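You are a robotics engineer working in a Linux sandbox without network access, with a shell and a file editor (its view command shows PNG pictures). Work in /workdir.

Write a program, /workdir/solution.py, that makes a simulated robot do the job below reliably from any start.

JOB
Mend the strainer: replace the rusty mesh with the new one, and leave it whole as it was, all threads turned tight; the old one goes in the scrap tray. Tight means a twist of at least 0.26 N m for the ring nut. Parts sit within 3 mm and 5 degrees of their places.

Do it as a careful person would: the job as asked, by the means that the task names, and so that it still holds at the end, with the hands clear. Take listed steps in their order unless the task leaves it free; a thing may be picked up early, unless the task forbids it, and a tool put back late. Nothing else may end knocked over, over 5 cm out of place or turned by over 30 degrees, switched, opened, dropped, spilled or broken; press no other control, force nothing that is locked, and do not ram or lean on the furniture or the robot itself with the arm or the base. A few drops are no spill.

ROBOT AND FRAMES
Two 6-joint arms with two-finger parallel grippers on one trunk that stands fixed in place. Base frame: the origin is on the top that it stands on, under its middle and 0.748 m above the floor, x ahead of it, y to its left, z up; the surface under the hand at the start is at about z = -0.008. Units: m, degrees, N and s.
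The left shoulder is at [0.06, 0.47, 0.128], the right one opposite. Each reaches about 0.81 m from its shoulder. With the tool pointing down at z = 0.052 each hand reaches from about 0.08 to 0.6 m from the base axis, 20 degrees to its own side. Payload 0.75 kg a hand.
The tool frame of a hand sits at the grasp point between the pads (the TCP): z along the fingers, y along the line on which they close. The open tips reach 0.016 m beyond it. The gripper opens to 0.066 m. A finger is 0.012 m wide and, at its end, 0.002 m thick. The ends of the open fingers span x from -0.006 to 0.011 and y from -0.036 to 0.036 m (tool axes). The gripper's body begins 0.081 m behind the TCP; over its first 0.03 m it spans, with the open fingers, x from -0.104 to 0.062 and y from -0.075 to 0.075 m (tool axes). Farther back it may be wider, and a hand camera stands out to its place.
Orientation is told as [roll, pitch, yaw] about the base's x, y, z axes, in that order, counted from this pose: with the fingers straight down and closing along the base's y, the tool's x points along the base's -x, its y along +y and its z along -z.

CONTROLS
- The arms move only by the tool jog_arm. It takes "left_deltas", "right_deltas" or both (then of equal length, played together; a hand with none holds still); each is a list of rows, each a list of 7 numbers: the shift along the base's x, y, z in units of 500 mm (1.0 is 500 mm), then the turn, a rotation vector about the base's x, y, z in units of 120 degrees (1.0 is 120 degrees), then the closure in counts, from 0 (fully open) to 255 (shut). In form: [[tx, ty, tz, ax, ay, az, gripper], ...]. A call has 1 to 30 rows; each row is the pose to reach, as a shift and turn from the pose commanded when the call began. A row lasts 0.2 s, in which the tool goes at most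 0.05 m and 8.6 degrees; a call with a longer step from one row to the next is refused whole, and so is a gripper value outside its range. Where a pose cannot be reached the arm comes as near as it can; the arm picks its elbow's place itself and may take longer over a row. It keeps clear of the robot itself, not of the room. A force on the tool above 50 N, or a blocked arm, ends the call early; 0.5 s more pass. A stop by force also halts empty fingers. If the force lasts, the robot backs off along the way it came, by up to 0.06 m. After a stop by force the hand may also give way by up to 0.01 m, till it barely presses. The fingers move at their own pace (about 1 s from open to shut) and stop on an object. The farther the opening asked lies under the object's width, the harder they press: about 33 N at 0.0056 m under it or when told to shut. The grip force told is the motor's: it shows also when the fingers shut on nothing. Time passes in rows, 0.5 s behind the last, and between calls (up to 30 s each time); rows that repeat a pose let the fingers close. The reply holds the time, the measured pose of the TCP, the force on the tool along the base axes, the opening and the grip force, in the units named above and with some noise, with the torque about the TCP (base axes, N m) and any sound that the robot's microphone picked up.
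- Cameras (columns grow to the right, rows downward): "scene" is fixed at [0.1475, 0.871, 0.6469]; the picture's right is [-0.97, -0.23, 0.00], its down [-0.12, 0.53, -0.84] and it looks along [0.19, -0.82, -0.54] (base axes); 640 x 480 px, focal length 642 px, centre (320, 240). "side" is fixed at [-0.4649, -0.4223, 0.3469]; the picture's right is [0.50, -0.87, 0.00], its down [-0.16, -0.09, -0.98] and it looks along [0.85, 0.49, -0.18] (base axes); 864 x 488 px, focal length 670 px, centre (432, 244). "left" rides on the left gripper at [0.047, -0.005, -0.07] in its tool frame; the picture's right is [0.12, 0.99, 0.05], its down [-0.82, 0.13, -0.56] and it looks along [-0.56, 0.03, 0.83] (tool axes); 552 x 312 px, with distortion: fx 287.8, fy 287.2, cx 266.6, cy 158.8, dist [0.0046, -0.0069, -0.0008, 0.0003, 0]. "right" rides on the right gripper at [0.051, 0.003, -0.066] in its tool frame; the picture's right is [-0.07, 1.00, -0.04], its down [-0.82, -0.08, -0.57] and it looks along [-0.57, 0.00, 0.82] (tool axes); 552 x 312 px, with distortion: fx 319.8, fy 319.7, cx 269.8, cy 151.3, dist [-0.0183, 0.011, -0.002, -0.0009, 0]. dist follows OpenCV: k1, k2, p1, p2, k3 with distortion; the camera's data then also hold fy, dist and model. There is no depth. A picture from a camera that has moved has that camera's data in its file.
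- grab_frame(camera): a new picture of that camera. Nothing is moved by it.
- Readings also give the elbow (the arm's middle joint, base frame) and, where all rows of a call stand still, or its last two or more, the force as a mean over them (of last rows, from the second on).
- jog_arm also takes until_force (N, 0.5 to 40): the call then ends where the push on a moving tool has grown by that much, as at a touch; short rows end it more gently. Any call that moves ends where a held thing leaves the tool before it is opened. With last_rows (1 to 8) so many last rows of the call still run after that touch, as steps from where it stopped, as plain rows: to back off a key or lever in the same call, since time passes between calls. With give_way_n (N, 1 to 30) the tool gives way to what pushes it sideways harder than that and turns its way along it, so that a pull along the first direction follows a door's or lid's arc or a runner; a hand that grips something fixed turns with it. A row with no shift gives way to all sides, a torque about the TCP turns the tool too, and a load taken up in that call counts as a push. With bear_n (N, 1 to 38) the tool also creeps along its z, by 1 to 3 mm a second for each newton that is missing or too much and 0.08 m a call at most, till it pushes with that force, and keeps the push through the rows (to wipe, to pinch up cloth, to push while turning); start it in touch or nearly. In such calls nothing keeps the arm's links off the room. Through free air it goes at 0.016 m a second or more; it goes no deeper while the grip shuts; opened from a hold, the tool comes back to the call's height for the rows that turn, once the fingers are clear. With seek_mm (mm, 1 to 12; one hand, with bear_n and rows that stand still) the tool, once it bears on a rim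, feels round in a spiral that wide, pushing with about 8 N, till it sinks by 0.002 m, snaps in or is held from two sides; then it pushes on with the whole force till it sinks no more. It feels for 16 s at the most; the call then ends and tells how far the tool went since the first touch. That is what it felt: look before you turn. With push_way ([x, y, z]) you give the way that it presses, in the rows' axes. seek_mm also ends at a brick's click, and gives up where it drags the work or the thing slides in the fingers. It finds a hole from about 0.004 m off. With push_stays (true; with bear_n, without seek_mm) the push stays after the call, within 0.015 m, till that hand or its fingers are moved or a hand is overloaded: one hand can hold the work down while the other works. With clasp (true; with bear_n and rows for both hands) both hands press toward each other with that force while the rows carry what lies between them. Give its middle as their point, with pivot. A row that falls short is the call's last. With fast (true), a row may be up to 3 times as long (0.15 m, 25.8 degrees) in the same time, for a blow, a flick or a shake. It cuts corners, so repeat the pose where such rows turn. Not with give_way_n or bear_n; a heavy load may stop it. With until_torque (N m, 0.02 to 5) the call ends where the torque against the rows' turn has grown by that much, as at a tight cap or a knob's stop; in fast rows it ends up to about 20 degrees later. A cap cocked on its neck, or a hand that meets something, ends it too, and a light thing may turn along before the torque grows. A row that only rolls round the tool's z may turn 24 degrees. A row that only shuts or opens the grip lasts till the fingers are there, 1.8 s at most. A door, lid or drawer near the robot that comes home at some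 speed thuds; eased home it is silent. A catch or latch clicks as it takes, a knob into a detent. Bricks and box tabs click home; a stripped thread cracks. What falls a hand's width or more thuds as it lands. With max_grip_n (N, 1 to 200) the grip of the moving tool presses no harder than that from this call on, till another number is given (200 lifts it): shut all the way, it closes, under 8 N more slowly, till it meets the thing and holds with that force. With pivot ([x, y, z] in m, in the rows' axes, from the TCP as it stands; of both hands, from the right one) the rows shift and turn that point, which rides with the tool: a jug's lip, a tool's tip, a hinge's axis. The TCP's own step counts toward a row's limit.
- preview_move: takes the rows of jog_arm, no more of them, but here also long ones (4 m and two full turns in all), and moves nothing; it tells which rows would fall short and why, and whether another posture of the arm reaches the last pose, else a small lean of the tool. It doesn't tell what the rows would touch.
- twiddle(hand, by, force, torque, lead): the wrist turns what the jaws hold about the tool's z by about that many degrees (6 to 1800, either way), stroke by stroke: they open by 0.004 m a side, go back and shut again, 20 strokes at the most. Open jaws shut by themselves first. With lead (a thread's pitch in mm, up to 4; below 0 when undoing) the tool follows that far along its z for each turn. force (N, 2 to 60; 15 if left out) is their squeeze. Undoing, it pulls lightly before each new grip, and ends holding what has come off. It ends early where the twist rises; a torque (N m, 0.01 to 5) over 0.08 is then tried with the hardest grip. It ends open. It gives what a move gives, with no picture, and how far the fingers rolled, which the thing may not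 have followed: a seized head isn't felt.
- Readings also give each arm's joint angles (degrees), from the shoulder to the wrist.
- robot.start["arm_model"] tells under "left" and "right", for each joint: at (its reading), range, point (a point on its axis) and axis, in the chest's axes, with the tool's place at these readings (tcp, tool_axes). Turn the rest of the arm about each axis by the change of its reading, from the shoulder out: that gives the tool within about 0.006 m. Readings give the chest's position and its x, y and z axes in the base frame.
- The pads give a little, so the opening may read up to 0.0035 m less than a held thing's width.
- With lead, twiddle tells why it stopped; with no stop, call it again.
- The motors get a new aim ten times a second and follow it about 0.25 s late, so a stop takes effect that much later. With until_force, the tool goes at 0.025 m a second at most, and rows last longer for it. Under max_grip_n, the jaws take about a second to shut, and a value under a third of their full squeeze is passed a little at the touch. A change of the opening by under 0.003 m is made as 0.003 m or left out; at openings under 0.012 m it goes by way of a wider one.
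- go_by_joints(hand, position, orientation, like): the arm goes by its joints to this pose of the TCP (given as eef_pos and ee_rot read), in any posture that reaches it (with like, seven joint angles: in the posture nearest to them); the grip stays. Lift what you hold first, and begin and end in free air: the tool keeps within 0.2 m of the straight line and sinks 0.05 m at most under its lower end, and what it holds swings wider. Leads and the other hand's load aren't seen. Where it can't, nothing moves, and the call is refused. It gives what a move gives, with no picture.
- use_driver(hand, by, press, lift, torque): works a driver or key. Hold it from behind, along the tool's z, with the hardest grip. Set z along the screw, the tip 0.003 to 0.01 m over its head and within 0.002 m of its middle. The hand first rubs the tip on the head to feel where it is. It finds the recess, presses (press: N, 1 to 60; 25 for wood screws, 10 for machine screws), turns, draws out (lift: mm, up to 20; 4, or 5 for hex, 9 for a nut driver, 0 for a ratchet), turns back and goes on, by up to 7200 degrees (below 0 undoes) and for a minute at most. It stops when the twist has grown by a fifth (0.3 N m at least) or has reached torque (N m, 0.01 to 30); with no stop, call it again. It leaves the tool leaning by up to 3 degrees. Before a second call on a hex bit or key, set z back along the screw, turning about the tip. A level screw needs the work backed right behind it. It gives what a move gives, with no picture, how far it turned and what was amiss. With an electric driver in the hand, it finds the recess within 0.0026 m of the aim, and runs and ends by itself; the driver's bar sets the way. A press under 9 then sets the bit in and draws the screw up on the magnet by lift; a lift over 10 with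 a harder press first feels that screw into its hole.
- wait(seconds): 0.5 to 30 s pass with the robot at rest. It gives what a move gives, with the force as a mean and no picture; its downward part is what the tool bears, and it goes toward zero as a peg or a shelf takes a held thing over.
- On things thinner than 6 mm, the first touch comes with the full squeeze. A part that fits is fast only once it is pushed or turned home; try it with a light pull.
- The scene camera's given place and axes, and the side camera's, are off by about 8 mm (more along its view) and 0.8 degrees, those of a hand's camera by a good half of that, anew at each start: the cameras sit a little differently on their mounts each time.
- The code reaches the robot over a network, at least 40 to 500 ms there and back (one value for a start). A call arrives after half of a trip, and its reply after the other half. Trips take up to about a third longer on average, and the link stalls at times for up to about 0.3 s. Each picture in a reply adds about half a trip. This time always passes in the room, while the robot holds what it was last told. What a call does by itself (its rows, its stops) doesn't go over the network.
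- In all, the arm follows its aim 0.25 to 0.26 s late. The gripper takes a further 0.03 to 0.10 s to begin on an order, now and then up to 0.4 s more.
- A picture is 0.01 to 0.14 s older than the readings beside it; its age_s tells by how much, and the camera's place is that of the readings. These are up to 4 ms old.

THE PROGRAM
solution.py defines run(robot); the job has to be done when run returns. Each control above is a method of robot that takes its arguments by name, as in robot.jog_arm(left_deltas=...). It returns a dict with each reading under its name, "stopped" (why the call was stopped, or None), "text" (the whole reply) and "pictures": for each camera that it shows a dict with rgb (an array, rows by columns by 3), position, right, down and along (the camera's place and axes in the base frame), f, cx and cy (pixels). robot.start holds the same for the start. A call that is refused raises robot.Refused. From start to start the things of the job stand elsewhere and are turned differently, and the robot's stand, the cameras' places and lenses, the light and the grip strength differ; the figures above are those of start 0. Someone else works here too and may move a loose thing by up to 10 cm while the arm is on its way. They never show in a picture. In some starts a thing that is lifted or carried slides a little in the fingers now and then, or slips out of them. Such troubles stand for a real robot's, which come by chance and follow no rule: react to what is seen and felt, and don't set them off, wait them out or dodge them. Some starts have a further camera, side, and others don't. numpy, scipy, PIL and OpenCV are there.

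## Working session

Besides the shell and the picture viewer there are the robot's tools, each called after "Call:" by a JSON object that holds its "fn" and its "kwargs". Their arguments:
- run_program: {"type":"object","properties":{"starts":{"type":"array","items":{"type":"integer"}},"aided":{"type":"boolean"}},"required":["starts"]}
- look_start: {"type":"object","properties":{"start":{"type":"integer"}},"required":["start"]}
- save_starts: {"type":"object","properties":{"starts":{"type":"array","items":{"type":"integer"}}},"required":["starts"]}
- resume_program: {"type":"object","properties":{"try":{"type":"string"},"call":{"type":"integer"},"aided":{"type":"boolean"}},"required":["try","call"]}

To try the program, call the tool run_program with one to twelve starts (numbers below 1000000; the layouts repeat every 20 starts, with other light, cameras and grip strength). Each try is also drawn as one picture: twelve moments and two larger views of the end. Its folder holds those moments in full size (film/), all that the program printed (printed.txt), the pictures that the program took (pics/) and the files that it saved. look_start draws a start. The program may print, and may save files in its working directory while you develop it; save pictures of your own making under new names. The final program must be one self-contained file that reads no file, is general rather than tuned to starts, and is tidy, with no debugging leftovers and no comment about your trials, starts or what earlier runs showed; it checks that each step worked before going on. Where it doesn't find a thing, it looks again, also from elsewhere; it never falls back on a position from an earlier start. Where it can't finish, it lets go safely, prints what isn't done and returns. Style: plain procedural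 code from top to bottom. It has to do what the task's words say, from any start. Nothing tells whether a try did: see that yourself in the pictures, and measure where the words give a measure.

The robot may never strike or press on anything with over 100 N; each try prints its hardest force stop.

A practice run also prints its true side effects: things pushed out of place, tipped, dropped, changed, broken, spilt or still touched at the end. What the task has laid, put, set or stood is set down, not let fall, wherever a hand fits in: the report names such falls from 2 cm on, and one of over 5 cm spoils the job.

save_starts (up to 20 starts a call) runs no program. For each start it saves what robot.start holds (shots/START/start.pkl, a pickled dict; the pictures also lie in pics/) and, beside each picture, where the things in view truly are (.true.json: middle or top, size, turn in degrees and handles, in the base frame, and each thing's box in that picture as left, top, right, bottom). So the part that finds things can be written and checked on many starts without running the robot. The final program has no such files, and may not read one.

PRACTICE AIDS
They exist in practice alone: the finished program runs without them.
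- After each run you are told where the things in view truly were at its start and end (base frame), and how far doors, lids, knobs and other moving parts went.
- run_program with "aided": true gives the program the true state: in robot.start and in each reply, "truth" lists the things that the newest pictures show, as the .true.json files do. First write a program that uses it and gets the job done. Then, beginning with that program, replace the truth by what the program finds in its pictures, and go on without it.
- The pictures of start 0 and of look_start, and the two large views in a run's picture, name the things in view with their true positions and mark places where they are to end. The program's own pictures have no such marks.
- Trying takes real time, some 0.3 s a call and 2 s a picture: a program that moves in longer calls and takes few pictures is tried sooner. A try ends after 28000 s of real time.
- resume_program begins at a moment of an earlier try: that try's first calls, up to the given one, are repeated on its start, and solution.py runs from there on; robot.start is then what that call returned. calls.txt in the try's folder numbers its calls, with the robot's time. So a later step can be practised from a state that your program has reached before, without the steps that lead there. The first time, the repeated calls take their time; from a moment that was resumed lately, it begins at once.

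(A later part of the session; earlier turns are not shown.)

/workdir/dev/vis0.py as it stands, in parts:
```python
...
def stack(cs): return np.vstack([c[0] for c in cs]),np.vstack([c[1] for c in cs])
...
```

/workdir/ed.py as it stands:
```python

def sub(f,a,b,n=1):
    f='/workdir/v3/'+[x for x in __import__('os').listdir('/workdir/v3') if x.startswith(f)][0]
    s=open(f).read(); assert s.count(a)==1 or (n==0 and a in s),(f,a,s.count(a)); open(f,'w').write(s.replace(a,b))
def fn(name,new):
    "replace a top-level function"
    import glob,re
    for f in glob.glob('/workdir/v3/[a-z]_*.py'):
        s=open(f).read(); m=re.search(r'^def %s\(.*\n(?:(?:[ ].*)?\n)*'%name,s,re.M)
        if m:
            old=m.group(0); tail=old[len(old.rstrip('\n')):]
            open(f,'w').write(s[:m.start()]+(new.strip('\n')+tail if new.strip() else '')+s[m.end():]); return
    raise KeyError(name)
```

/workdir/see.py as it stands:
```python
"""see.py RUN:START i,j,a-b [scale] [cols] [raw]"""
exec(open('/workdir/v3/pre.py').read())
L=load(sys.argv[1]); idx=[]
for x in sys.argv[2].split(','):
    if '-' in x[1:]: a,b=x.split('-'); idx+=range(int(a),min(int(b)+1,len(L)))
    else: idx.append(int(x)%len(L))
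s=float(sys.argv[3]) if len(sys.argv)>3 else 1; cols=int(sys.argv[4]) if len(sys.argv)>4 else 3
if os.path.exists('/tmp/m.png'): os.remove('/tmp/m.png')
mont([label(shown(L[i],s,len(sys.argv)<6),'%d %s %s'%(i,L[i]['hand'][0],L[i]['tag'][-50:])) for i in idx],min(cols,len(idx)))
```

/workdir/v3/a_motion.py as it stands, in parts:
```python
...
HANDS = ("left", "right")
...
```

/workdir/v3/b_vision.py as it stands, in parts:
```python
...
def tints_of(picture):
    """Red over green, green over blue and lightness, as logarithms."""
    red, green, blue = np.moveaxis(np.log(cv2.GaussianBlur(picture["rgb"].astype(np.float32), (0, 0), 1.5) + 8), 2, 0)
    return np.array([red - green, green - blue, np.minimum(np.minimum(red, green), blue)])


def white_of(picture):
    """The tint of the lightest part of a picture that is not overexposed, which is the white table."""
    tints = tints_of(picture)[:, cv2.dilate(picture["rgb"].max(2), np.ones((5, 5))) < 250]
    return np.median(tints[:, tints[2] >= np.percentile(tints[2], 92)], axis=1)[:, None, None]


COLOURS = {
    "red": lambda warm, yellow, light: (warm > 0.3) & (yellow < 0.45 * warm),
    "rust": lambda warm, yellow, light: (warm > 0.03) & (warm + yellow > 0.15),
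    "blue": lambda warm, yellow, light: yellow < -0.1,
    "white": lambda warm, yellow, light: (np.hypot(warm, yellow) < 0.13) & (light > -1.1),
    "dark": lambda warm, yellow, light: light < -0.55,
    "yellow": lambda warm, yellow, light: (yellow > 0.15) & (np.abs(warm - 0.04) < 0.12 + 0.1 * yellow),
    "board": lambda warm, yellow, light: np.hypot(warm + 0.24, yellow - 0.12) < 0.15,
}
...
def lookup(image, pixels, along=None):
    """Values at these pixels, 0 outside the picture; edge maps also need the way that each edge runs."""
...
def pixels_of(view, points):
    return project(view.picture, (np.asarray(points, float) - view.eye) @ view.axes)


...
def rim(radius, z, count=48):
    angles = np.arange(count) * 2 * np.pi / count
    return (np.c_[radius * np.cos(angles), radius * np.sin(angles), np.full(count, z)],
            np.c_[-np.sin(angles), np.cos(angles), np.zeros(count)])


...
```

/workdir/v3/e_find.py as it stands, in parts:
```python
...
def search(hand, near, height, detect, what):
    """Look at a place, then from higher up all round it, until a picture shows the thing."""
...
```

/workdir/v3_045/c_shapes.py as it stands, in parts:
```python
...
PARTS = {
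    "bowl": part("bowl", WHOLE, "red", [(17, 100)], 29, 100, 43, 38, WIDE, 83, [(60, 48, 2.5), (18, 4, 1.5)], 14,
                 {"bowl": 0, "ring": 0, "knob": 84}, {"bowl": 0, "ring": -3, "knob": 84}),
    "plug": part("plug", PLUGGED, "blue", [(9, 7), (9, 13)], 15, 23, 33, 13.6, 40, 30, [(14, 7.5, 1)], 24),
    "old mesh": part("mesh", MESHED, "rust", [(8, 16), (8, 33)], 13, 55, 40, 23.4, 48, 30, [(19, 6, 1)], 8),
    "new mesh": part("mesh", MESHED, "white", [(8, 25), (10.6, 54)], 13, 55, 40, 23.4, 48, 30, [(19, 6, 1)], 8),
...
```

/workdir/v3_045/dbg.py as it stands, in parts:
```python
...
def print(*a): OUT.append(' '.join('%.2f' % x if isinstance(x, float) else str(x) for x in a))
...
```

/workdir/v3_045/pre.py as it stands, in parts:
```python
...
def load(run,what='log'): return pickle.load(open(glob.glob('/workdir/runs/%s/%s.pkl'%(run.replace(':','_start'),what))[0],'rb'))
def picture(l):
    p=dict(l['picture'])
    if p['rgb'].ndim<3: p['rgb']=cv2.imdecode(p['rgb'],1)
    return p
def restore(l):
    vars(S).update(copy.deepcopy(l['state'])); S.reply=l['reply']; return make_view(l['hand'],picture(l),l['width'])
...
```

View /tmp/m.png

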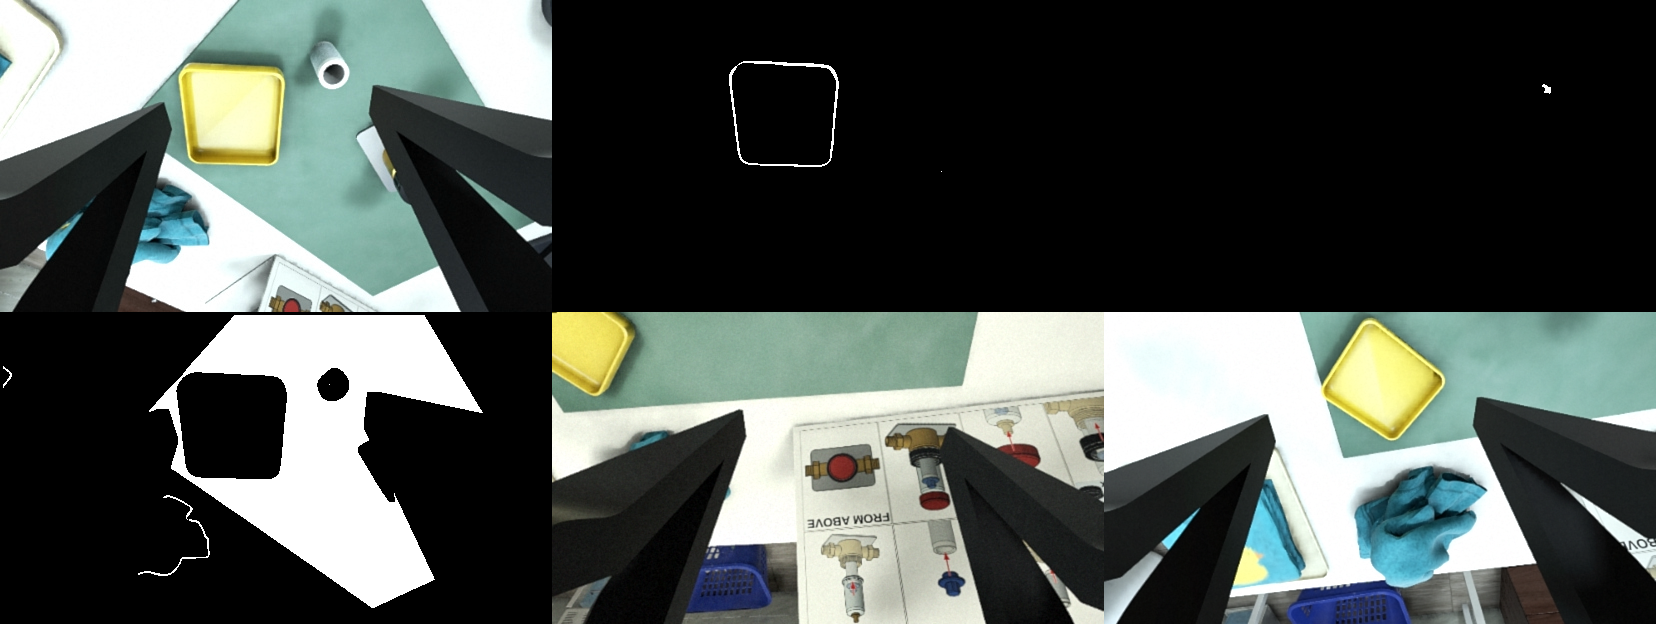

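```bash
cd /workdir && cat > c2.py <<'E'
exec(open('/workdir/v3/pre.py').read())
np.set_printoptions(precision=3)
import PIL.Image as I,re
P={}
for f in sorted(glob.glob('/workdir/runs/*/pics/000_*.png'))+sorted(glob.glob('/workdir/shots/*/pics/000_*.png')):
    h=f.split('000_')[-1][:-4]
    if h in HANDS:
        n=int(re.search(r'(?:start|shots/)(\d+)',f).group(1))
        if 'shots' in f or (n,h) not in P: P[n,h]=f
print(len(P))
def white2(picture):
    tints=tints_of(picture); 
    grey=(np.abs(tints[:2]).max(0)<0.14)
    light=np.percentile(tints[2],96)
    grey&=(cv2.dilate(picture["rgb"].max(2), np.ones((5, 5))) < 250)&(tints[2]>light-0.5)
    return np.r_[np.median(tints[:2,grey],axis=1),light],grey.mean()
R=[]
for k,f in P.items():
    p=dict(rgb=np.array(I.open(f).convert('RGB'))); w=white_of(p).ravel(); w2,g=white2(p)
    R.append((*w,*w2,g,(p['rgb'].max(2)>=250).mean()))
    if abs(w-w2).max()>0.04: print(k,w,w2,'%.2f %.2f'%R[-1][-2:])
R=np.array(R); print(np.percentile(R,[0,1,5,50,95,99,100],axis=0))
E
python3 c2.py
```

```text
222
(42, 'left') [-0.011  0.027  5.428] [-0.011  0.032  5.531] 0.30 0.06
(49, 'left') [0.088 0.016 5.358] [0.088 0.022 5.57 ] 0.16 0.18
(49, 'right') [-0.03  -0.004  5.346] [-0.03  -0.002  5.569] 0.08 0.18
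(52, 'left') [0.068 0.049 5.394] [0.068 0.067 5.509] 0.15 0.26
(52, 'right') [0.053 0.013 5.419] [0.054 0.02  5.526] 0.12 0.11
(54, 'right') [-0.027  0.026  5.483] [-0.026  0.03   5.53 ] 0.20 0.08
(55, 'right') [ 0.077 -0.013  5.38 ] [ 0.078 -0.004  5.489] 0.09 0.08
(1, 'left') [0.042 0.046 5.401] [0.042 0.055 5.569] 0.12 0.26
(7, 'right') [0.    0.055 5.436] [0.002 0.06  5.56 ] 0.10 0.17
(8, 'left') [0.049 0.052 5.397] [0.05  0.054 5.56 ] 0.17 0.13
(8, 'right') [-0.009  0.097  5.408] [-0.009  0.101  5.481] 0.17 0.08
(9, 'left') [0.063 0.004 5.441] [0.058 0.033 5.568] 0.30 0.13
(9, 'right') [-0.007  0.039  5.426] [-0.008  0.041  5.469] 0.22 0.04
(10, 'left') [0.005 0.068 5.426] [0.006 0.076 5.541] 0.22 0.11
(19, 'left') [-0.074  0.028  5.413] [-0.073  0.033  5.567] 0.13 0.17
(10013, 'right') [ 0.032 -0.024  5.401] [ 0.032 -0.021  5.542] 0.14 0.10
(4008, 'left') [ 0.011 -0.066  5.443] [ 0.012 -0.063  5.567] 0.12 0.18
(4008, 'right') [-0.001  0.055  5.424] [-0.001  0.059  5.546] 0.12 0.11
(5010, 'right') [-0.053  0.094  5.415] [-0.053  0.095  5.556] 0.08 0.25
(9002, 'left') [-0.023  0.108  5.137] [-0.023  0.109  5.57 ] 0.06 0.28
(200, 'right') [0.03  0.071 5.356] [0.03  0.073 5.5  ] 0.08 0.12
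(216, 'right') [-0.034 -0.016  5.222] [-0.003  0.     5.571] 0.14 0.23
(218, 'right') [0.056 0.081 5.36 ] [0.058 0.085 5.456] 0.12 0.16
(219, 'right') [-0.012 -0.013  5.433] [-0.01   0.009  5.548] 0.13 0.09
(229, 'left') [ 0.012 -0.057  5.429] [ 0.01  -0.052  5.471] 0.32 0.03
(232, 'left') [0.024 0.033 5.462] [0.025 0.046 5.568] 0.20 0.16
(201, 'left') [0.005 0.041 5.383] [0.005 0.041 5.569] 0.06 0.29
(201, 'right') [-0.057  0.007  5.428] [-0.058  0.009  5.493] 0.14 0.05
(203, 'left') [-0.024  0.03   5.444] [-0.025  0.037  5.568] 0.17 0.15
(205, 'left') [-0.07   0.04   5.448] [-0.073  0.052  5.531] 0.23 0.14
(207, 'right') [-0.081 -0.01   5.345] [-0.081 -0.01   5.553] 0.07 0.17
(213, 'left') [ 0.072 -0.033  5.434] [ 0.072 -0.029  5.509] 0.37 0.09
(214, 'right') [-0.009  0.043  5.477] [-0.009  0.047  5.521] 0.22 0.10
(222, 'right') [ 0.011 -0.003  5.46 ] [0.014 0.006 5.557] 0.13 0.10
(226, 'left') [0.065 0.016 5.335] [-0.122  0.044  5.571] 0.26 0.32
(230, 'left') [-0.011  0.064  5.443] [-0.012  0.068  5.524] 0.23 0.10
(230, 'right') [-0.242  0.046  5.059] [-0.066 -0.007  5.571] 0.02 0.29
(289, 'right') [-0.075  0.131  5.308] [-0.076  0.123  5.557] 0.04 0.17
(100, 'right') [0.085 0.036 5.392] [0.081 0.065 5.469] 0.24 0.14
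(101, 'left') [0.066 0.055 5.346] [0.065 0.063 5.464] 0.29 0.06
(101, 'right') [0.08  0.006 5.404] [0.078 0.022 5.472] 0.22 0.06
(105, 'right') [ 0.037 -0.04   5.435] [ 0.038 -0.033  5.51 ] 0.12 0.06
(108, 'left') [ 0.078 -0.044  5.381] [ 0.079 -0.044  5.459] 0.26 0.04
(112, 'left') [0.013 0.053 5.469] [0.013 0.062 5.571] 0.18 0.22
(113, 'left') [ 0.047 -0.053  5.446] [ 0.045 -0.047  5.569] 0.20 0.23
(113, 'right') [0.014 0.011 5.442] [0.012 0.015 5.568] 0.13 0.11
(115, 'left') [ 0.021 -0.006  5.164] [ 0.022 -0.003  5.57 ] 0.09 0.31
(20, 'left') [-0.074  0.048  5.36 ] [-0.074  0.052  5.568] 0.07 0.28
(21, 'left') [ 0.041 -0.054  5.438] [ 0.039 -0.053  5.478] 0.31 0.03
(22, 'left') [ 0.04  -0.031  5.439] [ 0.04  -0.03   5.552] 0.21 0.16
(22, 'right') [-0.029  0.074  5.335] [-0.03   0.074  5.57 ] 0.07 0.18
(27, 'right') [-0.02  -0.003  5.422] [-0.019  0.004  5.57 ] 0.07 0.26
(29, 'right') [-0.05   0.079  5.342] [-0.051  0.077  5.548] 0.07 0.15
(31, 'left') [ 0.006 -0.017  5.424] [ 0.005 -0.024  5.542] 0.29 0.07
(38, 'right') [ 0.022 -0.033  5.455] [ 0.022 -0.025  5.571] 0.08 0.21
(39, 'left') [-0.007  0.08   5.447] [-0.007  0.086  5.508] 0.18 0.10
[[-0.242 -0.078  5.059 -0.137 -0.073  5.14   0.019  0.   ]
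 [-0.119 -0.068  5.145 -0.119 -0.063  5.219  0.058  0.   ]
 [-0.074 -0.053  5.234 -0.074 -0.045  5.246  0.081  0.   ]
 [ 0.01   0.013  5.393  0.011  0.019  5.42   0.298  0.001]
 [ 0.074  0.093  5.471  0.073  0.099  5.569  0.463  0.231]
 [ 0.092  0.106  5.491  0.089  0.114  5.571  0.497  0.293]
 [ 0.136  0.131  5.51   0.136  0.126  5.571  0.511  0.324]]
```

```bash
cd /workdir && cat > c3.py <<'E'
exec(open('c2.py').read().split('def white2')[0])
R=[]
for k,f in P.items():
    rgb=np.array(I.open(f).convert('RGB')); p=dict(rgb=rgb); w=white_of(p).ravel()
    m=np.zeros(rgb.shape[:2],np.uint8)
    cv2.fillPoly(m,[np.array([[5,215],[140,140],[80,305],[5,305]]),np.array([[547,215],[420,140],[480,305],[547,305]])],1)
    b=cv2.GaussianBlur(rgb.astype(np.float32),(0,0),2); mm=(m>0)&(cv2.dilate(b.max(2),np.ones((9,9)))<120)
    x=b[mm]; x=x[x.sum(1)>np.percentile(x.sum(1),70)].mean(0); l=np.log(x)
    R.append((*w[:2],l[0]-l[1],l[1]-l[2],x.mean()))
    if abs(np.subtract(R[-1][:2],R[-1][2:4])).max()>0.06: print(k,np.array(R[-1]))
R=np.array(R); print(np.percentile(R[:,2:4]-R[:,:2],[0,1,5,50,95,99,100],axis=0))
E
python3 c3.py
```

```text
222
(41, 'left') [-0.071  0.022 -0.08   0.219 26.096]
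(41, 'right') [ 0.022  0.032  0.009  0.171 35.098]
(42, 'right') [-0.057  0.024 -0.078  0.086 37.755]
(43, 'left') [ 0.012 -0.007 -0.09  -0.048 50.39 ]
(43, 'right') [-0.001  0.075  0.008  0.145 38.44 ]
(46, 'left') [-0.044  0.086 -0.056  0.179 28.136]
(46, 'right') [-0.02   0.063  0.024  0.16  49.025]
(48, 'left') [ 0.136  0.099  0.192  0.256 42.279]
(48, 'right') [ 0.045  0.038  0.07   0.147 35.353]
(49, 'left') [ 0.088  0.016 -0.068 -0.082 43.109]
(53, 'right') [-0.079  0.021 -0.142  0.054 43.197]
(54, 'left') [-0.027 -0.016 -0.048  0.061 44.425]
(54, 'right') [-0.027  0.026 -0.011  0.096 48.13 ]
(55, 'right') [ 0.077 -0.013  0.275  0.153 39.883]
(56, 'left') [-0.046  0.062 -0.034  0.148 47.391]
(56, 'right') [ 0.056  0.005  0.049  0.112 34.809]
(59, 'left') [-0.012 -0.04   0.068  0.073 45.892]
(59, 'right') [ 0.018  0.023  0.01   0.141 31.762]
(0, 'left') [-0.072  0.053 -0.163  0.109 30.901]
(0, 'right') [ 0.042 -0.002  0.027  0.115 25.038]
(14, 'left') [ 0.016  0.042  0.006  0.102 31.086]
(3, 'left') [ 0.001  0.127  0.04   0.266 35.982]
(3, 'right') [ 0.064  0.021  0.092  0.137 33.162]
(11, 'right') [ 0.07   0.017  0.069  0.162 47.627]
(6, 'right') [ 0.018 -0.048  0.004  0.021 43.777]
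(4, 'right') [ 0.068 -0.009  0.097  0.089 27.588]
(1, 'left') [ 0.042  0.046  0.085  0.153 40.315]
(2, 'right') [ 0.093  0.02   0.093  0.094 50.607]
(5, 'left') [ 0.076  0.021 -0.016  0.021 27.946]
(8, 'left') [ 0.049  0.052  0.145  0.161 49.632]
(8, 'right') [-0.009  0.097  0.044  0.181 34.761]
(12, 'right') [ 0.028 -0.007 -0.032  0.058 41.148]
(9, 'left') [ 0.063  0.004  0.018 -0.096 47.201]
(10, 'left') [ 0.005  0.068  0.033  0.178 51.298]
(10, 'right') [ 0.025  0.016  0.023  0.09  34.626]
(13, 'right') [ 0.062 -0.006  0.061  0.108 42.153]
(15, 'left') [ 0.024  0.012 -0.049  0.044 42.142]
(15, 'right') [ 0.076  0.033  0.105  0.11  28.398]
(32, 'right') [ 0.023  0.016 -0.051  0.075 23.485]
(16, 'left') [-0.001  0.005  0.062  0.067 33.883]
(16, 'right') [-0.069  0.09  -0.008  0.174 35.837]
(17, 'left') [ 0.015 -0.066 -0.064 -0.139 34.958]
(18, 'left') [-0.002  0.01  -0.107 -0.051 46.949]
(19, 'right') [ 0.004  0.     0.014  0.066 25.534]
(10013, 'left') [-0.002 -0.04  -0.093 -0.098 32.924]
(1005, 'left') [ 0.025 -0.055 -0.085 -0.005 29.731]
(1005, 'right') [-0.035 -0.054 -0.064  0.014 36.143]
(3007, 'right') [ 0.009  0.053  0.033  0.149 26.673]
(4008, 'left') [ 0.011 -0.066  0.031  0.035 42.878]
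(4008, 'right') [-0.001  0.055  0.055  0.118 37.422]
(5010, 'left') [ 0.009 -0.045 -0.006  0.046 34.91 ]
(5010, 'right') [-0.053  0.094 -0.059  0.157 45.531]
(6011, 'right') [-0.003 -0.035 -0.031  0.066 32.732]
(8015, 'right') [ 0.019  0.056  0.051  0.162 39.328]
(9002, 'right') [-0.048  0.023 -0.128 -0.017 37.453]
(200, 'left') [-0.023 -0.004  0.055  0.029 43.906]
(200, 'right') [ 0.03   0.071 -0.01   0.167 34.988]
(209, 'left') [ 0.053 -0.026  0.125 -0.068 36.162]
(209, 'right') [-0.059  0.002 -0.135 -0.006 21.07 ]
(216, 'left') [ 0.013 -0.017 -0.114  0.038 20.532]
(218, 'right') [ 0.056  0.081  0.108  0.142 42.53 ]
(219, 'left') [ 0.038  0.024  0.024  0.091 42.615]
(219, 'right') [-0.012 -0.013 -0.034  0.072 27.842]
(232, 'right') [ 0.022  0.092 -0.135  0.205 28.857]
(249, 'left') [-0.058 -0.012 -0.14   0.025 24.471]
(249, 'right') [ 0.031 -0.022  0.008  0.041 30.773]
(252, 'left') [-0.065 -0.06  -0.033 -0.122 43.756]
(269, 'left') [-0.139  0.007 -0.229  0.101 34.768]
(269, 'right') [ 0.048 -0.009  0.026  0.113 26.178]
(201, 'left') [ 0.005  0.041 -0.077  0.058 38.357]
(203, 'left') [-0.024  0.03  -0.107  0.057 29.022]
(207, 'left') [ 0.018  0.01   0.09  -0.024 46.785]
(208, 'left') [ 0.074 -0.026  0.097  0.071 43.965]
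(208, 'right') [-0.042  0.085  0.019  0.151 37.959]
(211, 'right') [-0.035  0.076 -0.065  0.177 39.253]
(213, 'left') [ 0.072 -0.033  0.002 -0.024 31.572]
(214, 'left') [ 0.045  0.001  0.031  0.068 40.113]
(215, 'left') [ 0.021  0.031 -0.095  0.078 48.851]
(215, 'right') [-0.067  0.098 -0.045  0.259 32.813]
(220, 'left') [-0.01   0.061 -0.016  0.179 38.833]
(222, 'left') [ 0.015  0.042 -0.128  0.101 44.734]
(222, 'right') [ 0.011 -0.003  0.001  0.083 39.649]
(230, 'right') [-0.242  0.046 -0.128 -0.001 31.285]
(234, 'left') [ 0.001 -0.022 -0.015  0.051 35.193]
(234, 'right') [ 0.021 -0.017  0.025  0.047 34.45 ]
(236, 'left') [ 0.027 -0.003 -0.074  0.028 30.446]
(289, 'left') [ 0.006  0.086  0.002 -0.067 38.031]
(289, 'right') [-0.075  0.131 -0.098  0.238 29.194]
(100, 'right') [ 0.085  0.036  0.104  0.155 24.932]
(101, 'left') [ 0.066  0.055  0.035  0.159 22.49 ]
(102, 'left') [-0.008  0.06  -0.052  0.122 31.995]
(102, 'right') [-0.073  0.064 -0.044  0.165 34.25 ]
(103, 'left') [-0.029  0.033 -0.073  0.146 28.959]
(103, 'right') [ 0.041  0.068  0.051  0.158 40.56 ]
(104, 'right') [-0.044  0.066 -0.078  0.232 24.629]
(106, 'right') [ 0.064 -0.027  0.045  0.064 22.173]
(107, 'left') [-0.042  0.012 -0.13  -0.012 33.003]
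(109, 'left') [ 0.009 -0.016  0.007  0.05  42.581]
(109, 'right') [ 0.032  0.012  0.032  0.113 36.205]
(110, 'left') [ 0.012  0.008  0.02   0.082 48.69 ]
(111, 'left') [ 0.014 -0.016  0.084  0.022 33.555]
(112, 'right') [-0.053  0.002 -0.139  0.111 22.615]
(114, 'left') [-0.019  0.006 -0.252 -0.051 42.539]
(115, 'right') [-0.033 -0.023  0.064 -0.012 33.277]
(116, 'left') [ 0.013 -0.044  0.069  0.026 48.241]
(118, 'left') [-0.009  0.034 -0.105  0.097 39.602]
(118, 'right') [-0.028  0.093 -0.048  0.185 37.76 ]
(20, 'left') [-0.074  0.048 -0.093  0.118 50.818]
(20, 'right') [ 0.041 -0.036  0.052  0.042 63.917]
(21, 'left') [ 0.041 -0.054 -0.027 -0.065 43.345]
(21, 'right') [ 0.06  -0.016 -0.009 -0.056 31.861]
(22, 'left') [ 0.04  -0.031 -0.019 -0.195 58.99 ]
(22, 'right') [-0.029  0.074  0.044  0.15  35.736]
(23, 'left') [-0.059  0.004 -0.099  0.08  34.586]
(24, 'left') [ 0.025  0.004  0.082  0.152 36.35 ]
(24, 'right') [ 0.009  0.077  0.062  0.192 30.456]
(25, 'left') [ 0.035  0.09   0.079  0.299 35.432]
(25, 'right') [ 0.016  0.01   0.02   0.136 29.22 ]
(26, 'left') [ 0.067  0.044  0.102  0.158 39.997]
(26, 'right') [ 0.007  0.1    0.053  0.2   39.684]
(28, 'left') [-0.069 -0.008 -0.051  0.174 31.966]
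(28, 'right') [-0.054  0.04   0.033  0.217 34.559]
(29, 'left') [ 0.019  0.015 -0.074 -0.075 38.563]
(30, 'left') [-0.067 -0.004 -0.089  0.061 41.031]
(30, 'right') [-0.029  0.093  0.03   0.179 47.883]
(31, 'left') [ 0.006 -0.017 -0.065 -0.05  38.877]
(31, 'right') [ 0.063 -0.003 -0.006 -0.026 18.54 ]
(33, 'right') [-0.007  0.049 -0.041  0.15  30.775]
(35, 'left') [ 0.009 -0.073 -0.078 -0.111 33.806]
(36, 'right') [-0.021 -0.008 -0.027  0.092 42.259]
(37, 'left') [ 0.02  -0.02  -0.048  0.03  31.171]
(38, 'left') [ 0.012  0.024 -0.007  0.103 25.195]
(38, 'right') [ 0.022 -0.033  0.016  0.027 45.981]
(39, 'left') [-0.007  0.08  -0.001  0.179 41.851]
(39, 'right') [-0.006 -0.046  0.004  0.04  44.462]
[[-0.233 -0.164]
 [-0.154 -0.099]
 [-0.093 -0.047]
 [-0.019  0.054]
 [ 0.063  0.138]
 [ 0.096  0.181]
 [ 0.198  0.209]]
```

```bash
cd /workdir && cat > c4.py <<'E'
exec(open('c2.py').read().split('def white2')[0])
def wh(p,pc,lim):
    t=tints_of(p); t=t[:,(cv2.dilate(p["rgb"].max(2), np.ones((5, 5))) < 250)&(np.abs(t[:2]).max(0)<lim)]
    return np.median(t[:,t[2]>=np.percentile(t[2],pc)],axis=1)
R=[];K=[]
for k,f in P.items():
    rgb=np.array(I.open(f).convert('RGB')); p=dict(rgb=rgb); t=tints_of(p)[:,:110]; w=wh(p,97,0.16)
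    m=(t[0]-w[0]<-0.1)&(t[1]-w[1]>0)&(t[2]>4)
    if m.sum()<1500: continue
    b=np.median(t[:,m],axis=1)
    R.append([b-x for x in (np.zeros(3),white_of(p).ravel(),wh(p,92,.16),w,wh(p,99,.16))]); K.append(k)
R=np.array(R); print(len(R))
for i in range(5): print(np.percentile(R[:,i],[0,2,10,50,90,98,100],axis=0).T)
for k,r in zip(K,R):
    if np.abs(r[3]-r[1]).max()>0.07 or k[0] in (230,226): print(k,r[1:].round(2).tolist())
E
python3 c4.py
```

```text
222
206
[[-0.337 -0.311 -0.271 -0.197 -0.135 -0.108 -0.046]
 [ 0.002  0.018  0.037  0.099  0.175  0.21   0.258]
 [ 4.601  4.7    4.776  4.931  5.044  5.108  5.19 ]]
[[-0.27  -0.251 -0.233 -0.205 -0.178 -0.161 -0.035]
 [ 0.016  0.038  0.058  0.086  0.114  0.129  0.168]
 [-0.8   -0.652 -0.579 -0.464 -0.343 -0.26  -0.093]]
[[-0.271 -0.253 -0.233 -0.205 -0.178 -0.161 -0.134]
 [ 0.028  0.04   0.059  0.086  0.114  0.129  0.17 ]
 [-0.809 -0.657 -0.596 -0.476 -0.363 -0.285 -0.203]]
[[-0.271 -0.253 -0.234 -0.205 -0.178 -0.16  -0.131]
 [ 0.026  0.043  0.06   0.087  0.116  0.13   0.17 ]
 [-0.837 -0.684 -0.611 -0.493 -0.39  -0.31  -0.249]]
[[-0.282 -0.254 -0.236 -0.205 -0.177 -0.16  -0.132]
 [ 0.022  0.038  0.06   0.088  0.116  0.129  0.17 ]
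 [-0.858 -0.697 -0.616 -0.504 -0.403 -0.326 -0.259]]
(42, 'right') [[-0.22, 0.09, -0.43], [-0.22, 0.09, -0.49], [-0.22, 0.09, -0.51], [-0.22, 0.09, -0.52]]
(43, 'right') [[-0.2, 0.1, -0.32], [-0.2, 0.1, -0.36], [-0.2, 0.1, -0.4], [-0.2, 0.1, -0.41]]
(49, 'right') [[-0.21, 0.08, -0.41], [-0.21, 0.09, -0.46], [-0.21, 0.1, -0.48], [-0.22, 0.05, -0.51]]
(53, 'right') [[-0.25, 0.06, -0.45], [-0.25, 0.06, -0.52], [-0.25, 0.06, -0.56], [-0.25, 0.06, -0.58]]
(12, 'right') [[-0.2, 0.09, -0.35], [-0.2, 0.08, -0.39], [-0.2, 0.09, -0.42], [-0.2, 0.09, -0.44]]
(10013, 'right') [[-0.19, 0.04, -0.36], [-0.19, 0.04, -0.37], [-0.19, 0.04, -0.43], [-0.19, 0.04, -0.45]]
(7014, 'left') [[-0.23, 0.08, -0.46], [-0.23, 0.08, -0.53], [-0.23, 0.08, -0.56], [-0.23, 0.08, -0.57]]
(7014, 'right') [[-0.22, 0.09, -0.45], [-0.22, 0.09, -0.47], [-0.22, 0.09, -0.54], [-0.22, 0.09, -0.57]]
(200, 'right') [[-0.21, 0.08, -0.37], [-0.2, 0.09, -0.42], [-0.21, 0.09, -0.44], [-0.2, 0.09, -0.45]]
(212, 'right') [[-0.18, 0.09, -0.37], [-0.18, 0.09, -0.38], [-0.18, 0.08, -0.46], [-0.18, 0.08, -0.49]]
(201, 'left') [[-0.27, 0.07, -0.39], [-0.27, 0.07, -0.43], [-0.27, 0.07, -0.46], [-0.27, 0.08, -0.48]]
(207, 'right') [[-0.18, 0.03, -0.34], [-0.18, 0.03, -0.4], [-0.18, 0.03, -0.42], [-0.18, 0.03, -0.43]]
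(211, 'right') [[-0.21, 0.1, -0.6], [-0.21, 0.1, -0.64], [-0.21, 0.1, -0.68], [-0.21, 0.1, -0.7]]
(226, 'left') [[-0.19, 0.03, -0.23], [-0.2, 0.04, -0.24], [-0.2, 0.04, -0.3], [-0.2, 0.05, -0.34]]
(226, 'right') [[-0.14, 0.03, -0.54], [-0.13, 0.03, -0.55], [-0.13, 0.03, -0.56], [-0.13, 0.03, -0.56]]
(230, 'left') [[-0.21, 0.06, -0.48], [-0.21, 0.06, -0.49], [-0.21, 0.06, -0.5], [-0.21, 0.06, -0.5]]
(230, 'right') [[-0.04, 0.02, -0.09], [-0.21, 0.07, -0.2], [-0.21, 0.07, -0.37], [-0.22, 0.07, -0.45]]
(236, 'right') [[-0.18, 0.08, -0.28], [-0.18, 0.08, -0.28], [-0.19, 0.07, -0.36], [-0.19, 0.08, -0.4]]
(20, 'left') [[-0.2, 0.05, -0.31], [-0.2, 0.06, -0.36], [-0.2, 0.06, -0.39], [-0.2, 0.06, -0.41]]
(22, 'right') [[-0.19, 0.08, -0.26], [-0.19, 0.08, -0.31], [-0.19, 0.09, -0.35], [-0.19, 0.09, -0.39]]
(27, 'right') [[-0.21, 0.09, -0.35], [-0.21, 0.09, -0.41], [-0.21, 0.1, -0.43], [-0.21, 0.1, -0.43]]
(29, 'right') [[-0.19, 0.04, -0.39], [-0.19, 0.05, -0.43], [-0.19, 0.06, -0.47], [-0.19, 0.06, -0.5]]
(31, 'left') [[-0.21, 0.06, -0.47], [-0.21, 0.06, -0.5], [-0.21, 0.07, -0.54], [-0.21, 0.07, -0.55]]
(31, 'right') [[-0.19, 0.07, -0.38], [-0.19, 0.06, -0.39], [-0.19, 0.06, -0.53], [-0.19, 0.06, -0.53]]
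```

```bash
cd /workdir && cp -r v3 v3_048 && python3 - <<'E'
from ed import *
fn('white_of','''
def white_of(picture):
    """The tint of the lightest grey in a picture that is not overexposed, which is the white table."""
    tints = tints_of(picture)
    tints = tints[:, (cv2.dilate(picture["rgb"].max(2), np.ones((5, 5))) < 250) & (np.abs(tints[:2]).max(0) < 0.18)]
    return np.median(tints[:, tints[2] >= np.percentile(tints[2], 97)], axis=1)[:, None, None]
''')
E
cat > c5.py <<'E'
exec(open('/workdir/v3/pre.py').read())
import PIL.Image as I,re
np.set_printoptions(precision=2)
D={}
for d in sorted(glob.glob('/workdir/runs/0[34]*')):
    if os.path.exists(d+'/log.pkl') and os.path.exists(d+'/pics/000_left.png') and open(d+'/out.txt').read().count('#0 survey'):
        n=int(d.split('start')[1])
        if n not in D or os.path.getsize(d+'/log.pkl')>os.path.getsize(D[n]+'/log.pkl'): D[n]=d
out={}
for n,d in D.items():
    L=pickle.load(open(d+'/log.pkl','rb')); W={h:white_of(dict(rgb=np.array(I.open(d+'/pics/000_%s.png'%h).convert('RGB')))) for h in HANDS}; o={}
    def samp(v,pts):
        px=pixels_of(v,pts); k=lookup(~v.hidden,px); t=tints_of(v.picture)-W[v.hand]
        return np.array([lookup(x,px)[k] for x in t])
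    for i,l in enumerate(L[:-1]):
      try:
        tag=l['tag']; nx=L[i+1]['state']; h=l['hand']
        g=[f for f in l['fits'] if f['by']=='gauge' and f['score']>.25]
        if 'square_up' in L[i+1]['tag'] and ('board',h) not in o:
            v=restore(l); o['board',h]=samp(v,np.vstack([rim(r,0,90)[0] for r in range(75,130,5)])+nx['head'][h]); o['red',h]=samp(v,rim(17,150)[0]+nx['head'][h])
        elif 'find_tray' in tag and 'find_tray' not in L[i+1]['tag'] and ('yellow',h) not in o and nx['tray'] is not None:
            v=restore(l); o['yellow',h]=samp(v,np.vstack([rim(r,8,r)[0] for r in range(10,55,5)])+nx['tray'])
        elif g:
            v=restore(l); s=list(g[0]['stack'])[0]; name={'mesh':'new mesh','plug':'plug','knob':'bowl'}.get(s)
            if name:
                k=PARTS[name]; o[k.colour+'G',h]=samp(v,np.vstack([rim(r,z-k.stack[s],24)[0] for r,z in k.patch])+g[0]['origin'])
        elif 'find_part' in tag and 'find_part' not in L[i+1]['tag']:
            name=[x for x in nx['loose'] if x not in l['state']['loose']]
            if name and n%20 not in (9,12):
                v=restore(l); k=PARTS[name[0]]; o[k.colour+'L',h]=samp(v,np.vstack([rim(r,z,24)[0] for r,z in k.patch])+nx['loose'][name[0]])
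      except Exception as e: pass
    out[n]=o
pickle.dump(out,open('/tmp/col.pkl','wb')); print(len(out))
E
time python3 c5.py
cat > c6.py <<'E'
exec(open('/workdir/v3/pre.py').read())
np.set_printoptions(precision=2)
O=pickle.load(open('/tmp/col.pkl','rb'))
for c in sorted({k[0] for o in O.values() for k in o}):
    X=[(COLOURS[c.rstrip('GL')](*t).mean(),n,k[1][0],np.median(t,1)) for n,o in O.items() for k,t in o.items() if k[0]==c and t.shape[1]>5]
    X.sort(key=lambda x:x[0]); M=np.array([x[3] for x in X])
    print(c,len(X),'min',M.min(0),'med',np.median(M,0),'max',M.max(0)); print('    ',*['%.2f %d%s %s;'%x for x in X[:4]])
E
python3 c6.py
```

```text
52
blueG 32 min [-0.63 -0.68 -2.44] med [-0.28 -0.34 -0.77] max [-0.16 -0.23 -0.45]
     1.00 32l [-0.29 -0.39 -0.83]; 1.00 9l [-0.22 -0.31 -0.62]; 1.00 10013l [-0.27 -0.28 -0.81]; 1.00 1005l [-0.25 -0.31 -0.69];
blueL 1 min [-0.54 -0.57 -1.83] med [-0.54 -0.57 -1.83] max [-0.54 -0.57 -1.83]
     1.00 234l [-0.54 -0.57 -1.83];
board 90 min [-0.26  0.02 -0.89] med [-0.2   0.08 -0.62] max [-0.13  0.14 -0.32]
     0.50 226r [-0.13  0.02 -0.52]; 0.54 216l [-0.18  0.07 -0.61]; 0.55 252r [-0.2   0.09 -0.5 ]; 0.56 213r [-0.19  0.07 -0.66];
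red 90 min [ 0.46 -0.18 -1.62] med [ 0.89  0.01 -1.06] max [ 1.19  0.31 -0.34]
     0.79 234r [ 0.48 -0.03 -0.69]; 0.79 236r [ 0.46 -0.01 -0.59]; 0.81 7014r [ 0.51 -0.05 -0.6 ]; 0.83 214r [ 0.54  0.08 -0.79];
redG 27 min [ 0.28 -0.15 -1.05] med [ 0.53 -0.01 -0.63] max [ 0.88  0.12 -0.25]
     0.50 218l [ 0.28  0.   -0.25]; 0.58 2006l [ 0.39  0.02 -0.44]; 0.62 212l [ 0.54 -0.02 -0.76]; 0.67 219r [ 0.44  0.   -0.42];
redL 27 min [-0.21 -0.11 -1.15] med [ 0.74  0.02 -0.85] max [ 1.    0.24 -0.36]
     0.33 236l [-0.21  0.08 -0.42]; 0.42 222r [-0.14  0.09 -0.41]; 0.54 7014r [ 0.31 -0.05 -0.36]; 0.58 214r [ 0.33  0.02 -0.48];
rustL 2 min [ 0.19  0.3  -1.86] med [ 0.22  0.34 -1.75] max [ 0.25  0.38 -1.64]
     0.94 238r [ 0.19  0.3  -1.64]; 0.98 234r [ 0.25  0.38 -1.86];
whiteG 33 min [-0.05 -0.05 -0.35] med [-0.01 -0.   -0.01] max [0.02 0.02 0.13]
     0.81 8015r [-0.   -0.01  0.03]; 0.83 213r [ 0.01 -0.01 -0.01]; 0.83 238r [-0.01 -0.01 -0.01]; 0.85 32r [-0.   -0.01  0.  ];
whiteL 35 min [-0.04 -0.01 -0.46] med [-0.01  0.01 -0.27] max [ 0.03  0.03 -0.01]
     0.75 2r [-0.02  0.01 -0.3 ]; 0.75 9002r [-0.    0.01 -0.3 ]; 0.81 2006r [-0.01  0.02 -0.3 ]; 0.81 6011r [-0.02  0.01 -0.08];
yellow 46 min [-0.01  0.21 -0.66] med [ 0.05  0.4  -0.43] max [0.08 0.61 0.1 ]
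     0.75 5010r [ 0.05  0.21 -0.18]; 0.77 215r [ 0.06  0.21 -0.11]; 0.98 218r [-0.    0.41 -0.36]; 0.99 216r [0.04 0.24 0.1 ];
real	0m23.272s
user	0m20.534s
sys	0m1.166s
```

```bash
cd /workdir && python3 - <<'E'
from ed import *
sub('b_','(warm > 0.3) & (yellow < 0.45 * warm)','(warm > 0.2) & (yellow < 0.4 * warm + 0.04)')
sub('b_','(yellow > 0.15) & (np.abs','(yellow > 0.11) & (np.abs')
sub('b_','np.hypot(warm + 0.24, yellow - 0.12) < 0.15','np.hypot(warm + 0.22, yellow - 0.1) < 0.155')
E
python3 c6.py | grep -A1 "^board\|^red\|^yellow"; python3 tr.py 048:226 222 262 mesh | cut -c1-260; python3 see.py 048:226 60-68 0.9 3
```

```text
board 90 min [-0.26  0.02 -0.89] med [-0.2   0.08 -0.62] max [-0.13  0.14 -0.32]
     0.55 252r [-0.2   0.09 -0.5 ]; 0.56 216l [-0.18  0.07 -0.61]; 0.57 236l [-0.2   0.08 -0.51]; 0.57 213r [-0.19  0.07 -0.66];
red 90 min [ 0.46 -0.18 -1.62] med [ 0.89  0.01 -1.06] max [ 1.19  0.31 -0.34]
     0.92 0l [ 0.87  0.29 -1.32]; 0.96 200l [ 0.92  0.3  -1.38]; 1.00 2l [ 0.95  0.29 -1.54]; 1.00 2r [ 0.66 -0.01 -0.84];
redG 27 min [ 0.28 -0.15 -1.05] med [ 0.53 -0.01 -0.63] max [ 0.88  0.12 -0.25]
     0.58 218l [ 0.28  0.   -0.25]; 0.79 2006l [ 0.39  0.02 -0.44]; 0.83 219r [ 0.44  0.   -0.42]; 0.88 9l [ 0.52 -0.05 -0.63];
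redL 27 min [-0.21 -0.11 -1.15] med [ 0.74  0.02 -0.85] max [ 1.    0.24 -0.36]
     0.33 236l [-0.21  0.08 -0.42]; 0.46 222r [-0.14  0.09 -0.41]; 0.83 7014r [ 0.31 -0.05 -0.36]; 1.00 10013l [ 0.69  0.01 -0.84];
--
yellow 46 min [-0.01  0.21 -0.66] med [ 0.05  0.4  -0.43] max [0.08 0.61 0.1 ]
     0.90 5010r [ 0.05  0.21 -0.18]; 0.98 215r [ 0.06  0.21 -0.11]; 1.00 249r [ 0.07  0.47 -0.57]; 1.00 2r [ 0.04  0.39 -0.4 ];

222 r travel/grip/nudge -59.9,-96.5,73.6 y76 F -0,-1,0 w23.4 foot -59.9,-96.6,34.7  
223 r recover/glide -60.0,-96.5,119.4 y76 F 1,0,-3 w23.0 foot -60.0,-96.7,80.5  
224 r travel/travel/glide -59.8,-96.2,122.9 y76 F -1,0,-2 w23.0 foot -59.8,-96.4,84.0  
225 r travel/travel/glide 81.2,-71.2,172.5 y73 F -3,-5,-4 w23.0 foot 80.0,-75.2,133.8  
  L62 mesh 0.07 d2.1,3.2,6.3 a1.0,2.4; head 0.30 d0.0,-0.0,0.0 a-0.0,0.0; T:mesh 314,-2 z104 y-124 t4 T:mesh 275,-106 z7 y156 t180
226 r travel/travel/glide 8.9,-6.0,126.2 y72 F 2,-8,5 w23.4 foot 10.9,-5.4,93.9  
227 r travel/travel/glide 6.2,-0.3,124.5 y73 F 3,1,15 w23.4 foot 8.5,1.1,92.2  
  L63 mesh 0.05 d-1.0,0.2,0.3 a-0.5,-1.7; head 0.26 d-1.4,0.3,-1.4 a0.5,-0.3; T:mesh 240,66 z56 y-124 t19 T:mesh 275,-106 z7 y156 t180
228 r hover/settle/glide 3.0,-0.3,125.0 y73 F 1,-7,4 w23.4 foot 4.6,0.8,80.5  
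229 r hover/settle/creep 1.7,-0.7,124.6 y73 F 5,8,17 w23.4 foot 3.2,0.6,80.1  
230 r hover/settle/glide 1.6,-0.5,124.6 y73 F 1,-4,5 w23.4 foot 3.0,0.9,80.1  
231 r hover/settle/creep 1.6,-0.2,124.4 y73 F 1,-4,7 w23.4 foot 2.9,0.8,79.9  
232 r hover/settle/glide 1.4,-0.3,124.7 y73 F 5,7,6 w23.4 foot 2.8,0.8,80.2  
233 r hover/settle/glide 1.2,-0.5,124.8 y73 F 5,9,7 w23.4 foot 2.7,0.8,80.3  
234 r hover/settle/glide 1.3,0.1,124.3 y73 F 1,-2,6 w23.4 foot 2.7,1.5,79.8  
  L64 mesh 0.05 d0.2,-0.4,0.3 a-4.8,-1.2; head 0.23 d0.0,-0.5,0.2 a-0.0,0.1; T:mesh 234,65 z55 y-124 t22 T:mesh 274,-106 z7 y156 t180
235 r hover/settle/creep 0.2,0.4,124.2 y73 F 6,10,16 w23.4 foot 2.0,1.6,79.3  
236 r hover/settle/glide 0.1,0.1,124.3 y73 F 6,9,16 w23.4 foot 2.0,1.4,79.4  
237 r hover/settle/glide 0.1,0.2,124.3 y73 F 3,3,8 w23.4 foot 1.9,1.4,79.4  
238 r hover/settle/glide -0.1,-0.3,124.4 y73 F 2,0,10 w23.4 foot 1.7,0.7,79.5  
239 r hover/settle/glide -0.1,0.1,123.9 y73 F 4,7,17 w23.4 foot 1.7,1.3,79.0  
240 r hover/settle/glide -0.5,-0.8,124.4 y73 F 1,-2,10 w23.4 foot 1.3,0.3,79.5  
241 r hover/settle/glide -0.4,-0.2,124.5 y73 F 2,3,10 w23.4 foot 1.4,1.0,79.6  
  L65 mesh 0.05 d0.3,0.4,0.4 a-1.8,-1.2; head 0.23 d-0.0,-0.1,0.1 a0.1,0.1; T:mesh 233,64 z55 y-124 t21 T:mesh 274,-106 z7 y156 t180
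242 r hover/settle/glide 0.3,0.7,123.5 y73 F 2,-1,15 w23.4 foot 1.9,1.5,77.4  
243 r hover/settle/glide 0.9,1.2,123.0 y73 F 1,-4,15 w23.4 foot 2.4,2.2,76.9  
244 r hover/settle/glide 1.2,1.5,122.8 y73 F 2,-0,15 w23.4 foot 2.7,2.6,76.7  
245 r hover/settle/glide 1.1,1.3,122.9 y73 F 3,0,17 w23.4 foot 2.5,2.5,76.8  
246 r hover/settle/glide 1.2,1.3,122.9 y73 F 3,3,16 w23.4 foot 2.6,2.5,76.8  
247 r hover/settle/glide 1.2,1.4,122.8 y73 F 2,-1,16 w23.4 foot 2.5,2.5,76.6  
248 r hover/settle/glide 1.1,1.5,122.8 y73 F 3,3,18 w23.4 foot 2.4,2.6,76.6  
  L66 mesh 0.19 d11.3,-3.3,-5.8 a-12.2,0.4; head 0.25 d0.0,0.0,-0.0 a-0.0,0.0; T:mesh 234,65 z54 y-124 t23 T:mesh 274,-106 z7 y156 t180
249 r recover/ease/nudge 0.7,0.1,123.4 y73 F 2,-2,16 w23.4 foot 13.1,-2.4,49.8  
250 r recover/ease/nudge 0.4,-0.6,123.9 y73 F 2,-1,12 w23.4 foot 12.5,-4.0,50.3  
251 r recover/ease/nudge 0.2,-1.0,124.0 y73 F 2,-4,9 w23.4 foot 12.1,-5.1,50.4  
252 r recover/ease/nudge -0.2,-2.2,124.1 y73 F 2,-4,7 w23.4 foot 11.5,-6.9,50.5  
253 r recover/ease/nudge -0.3,-2.5,124.2 y73 F 1,-5,6 w23.4 foot 11.3,-7.6,50.6  
254 r recover/glide -13.3,-27.9,137.6 y73 F 2,8,0 w23.4 foot -3.4,-36.5,64.1  
255 r travel/travel/glide -20.0,-35.5,138.8 y73 F 2,0,-2 w23.4 foot -11.6,-47.0,65.5  
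256 r travel/travel/glide 75.9,-71.5,160.7 y73 F -5,-6,-3 w23.4 foot 85.2,-79.6,87.1  
  L67 mesh 0.36 d-5.8,-1.3,8.6 a-5.8,4.5; head 0.31 d1.2,-0.7,-0.2 a-0.5,0.5; T:mesh 308,-1 z95 y-124 t7 T:mesh 274,-106 z7 y156 t180
257 r travel/travel/glide -9.1,-23.8,138.5 y73 F -3,-6,-0 w23.4 foot -13.1,-30.2,73.2  
258 r recover/ease/nudge -9.4,-23.1,137.5 y73 F -3,-7,-2 w23.4 foot -13.4,-29.5,72.2  
259 r recover/glide -14.9,-30.0,135.8 y73 F 1,6,0 w23.4 foot -20.0,-38.2,70.8  
260 r travel/travel/glide -18.6,-34.2,142.2 y73 F -0,-2,-3 w23.4 foot -24.0,-43.6,77.4  
261 r travel/travel/glide 77.1,-72.4,164.4 y73 F 2,4,-1 w23.4 foot 80.7,-81.0,99.3  
```

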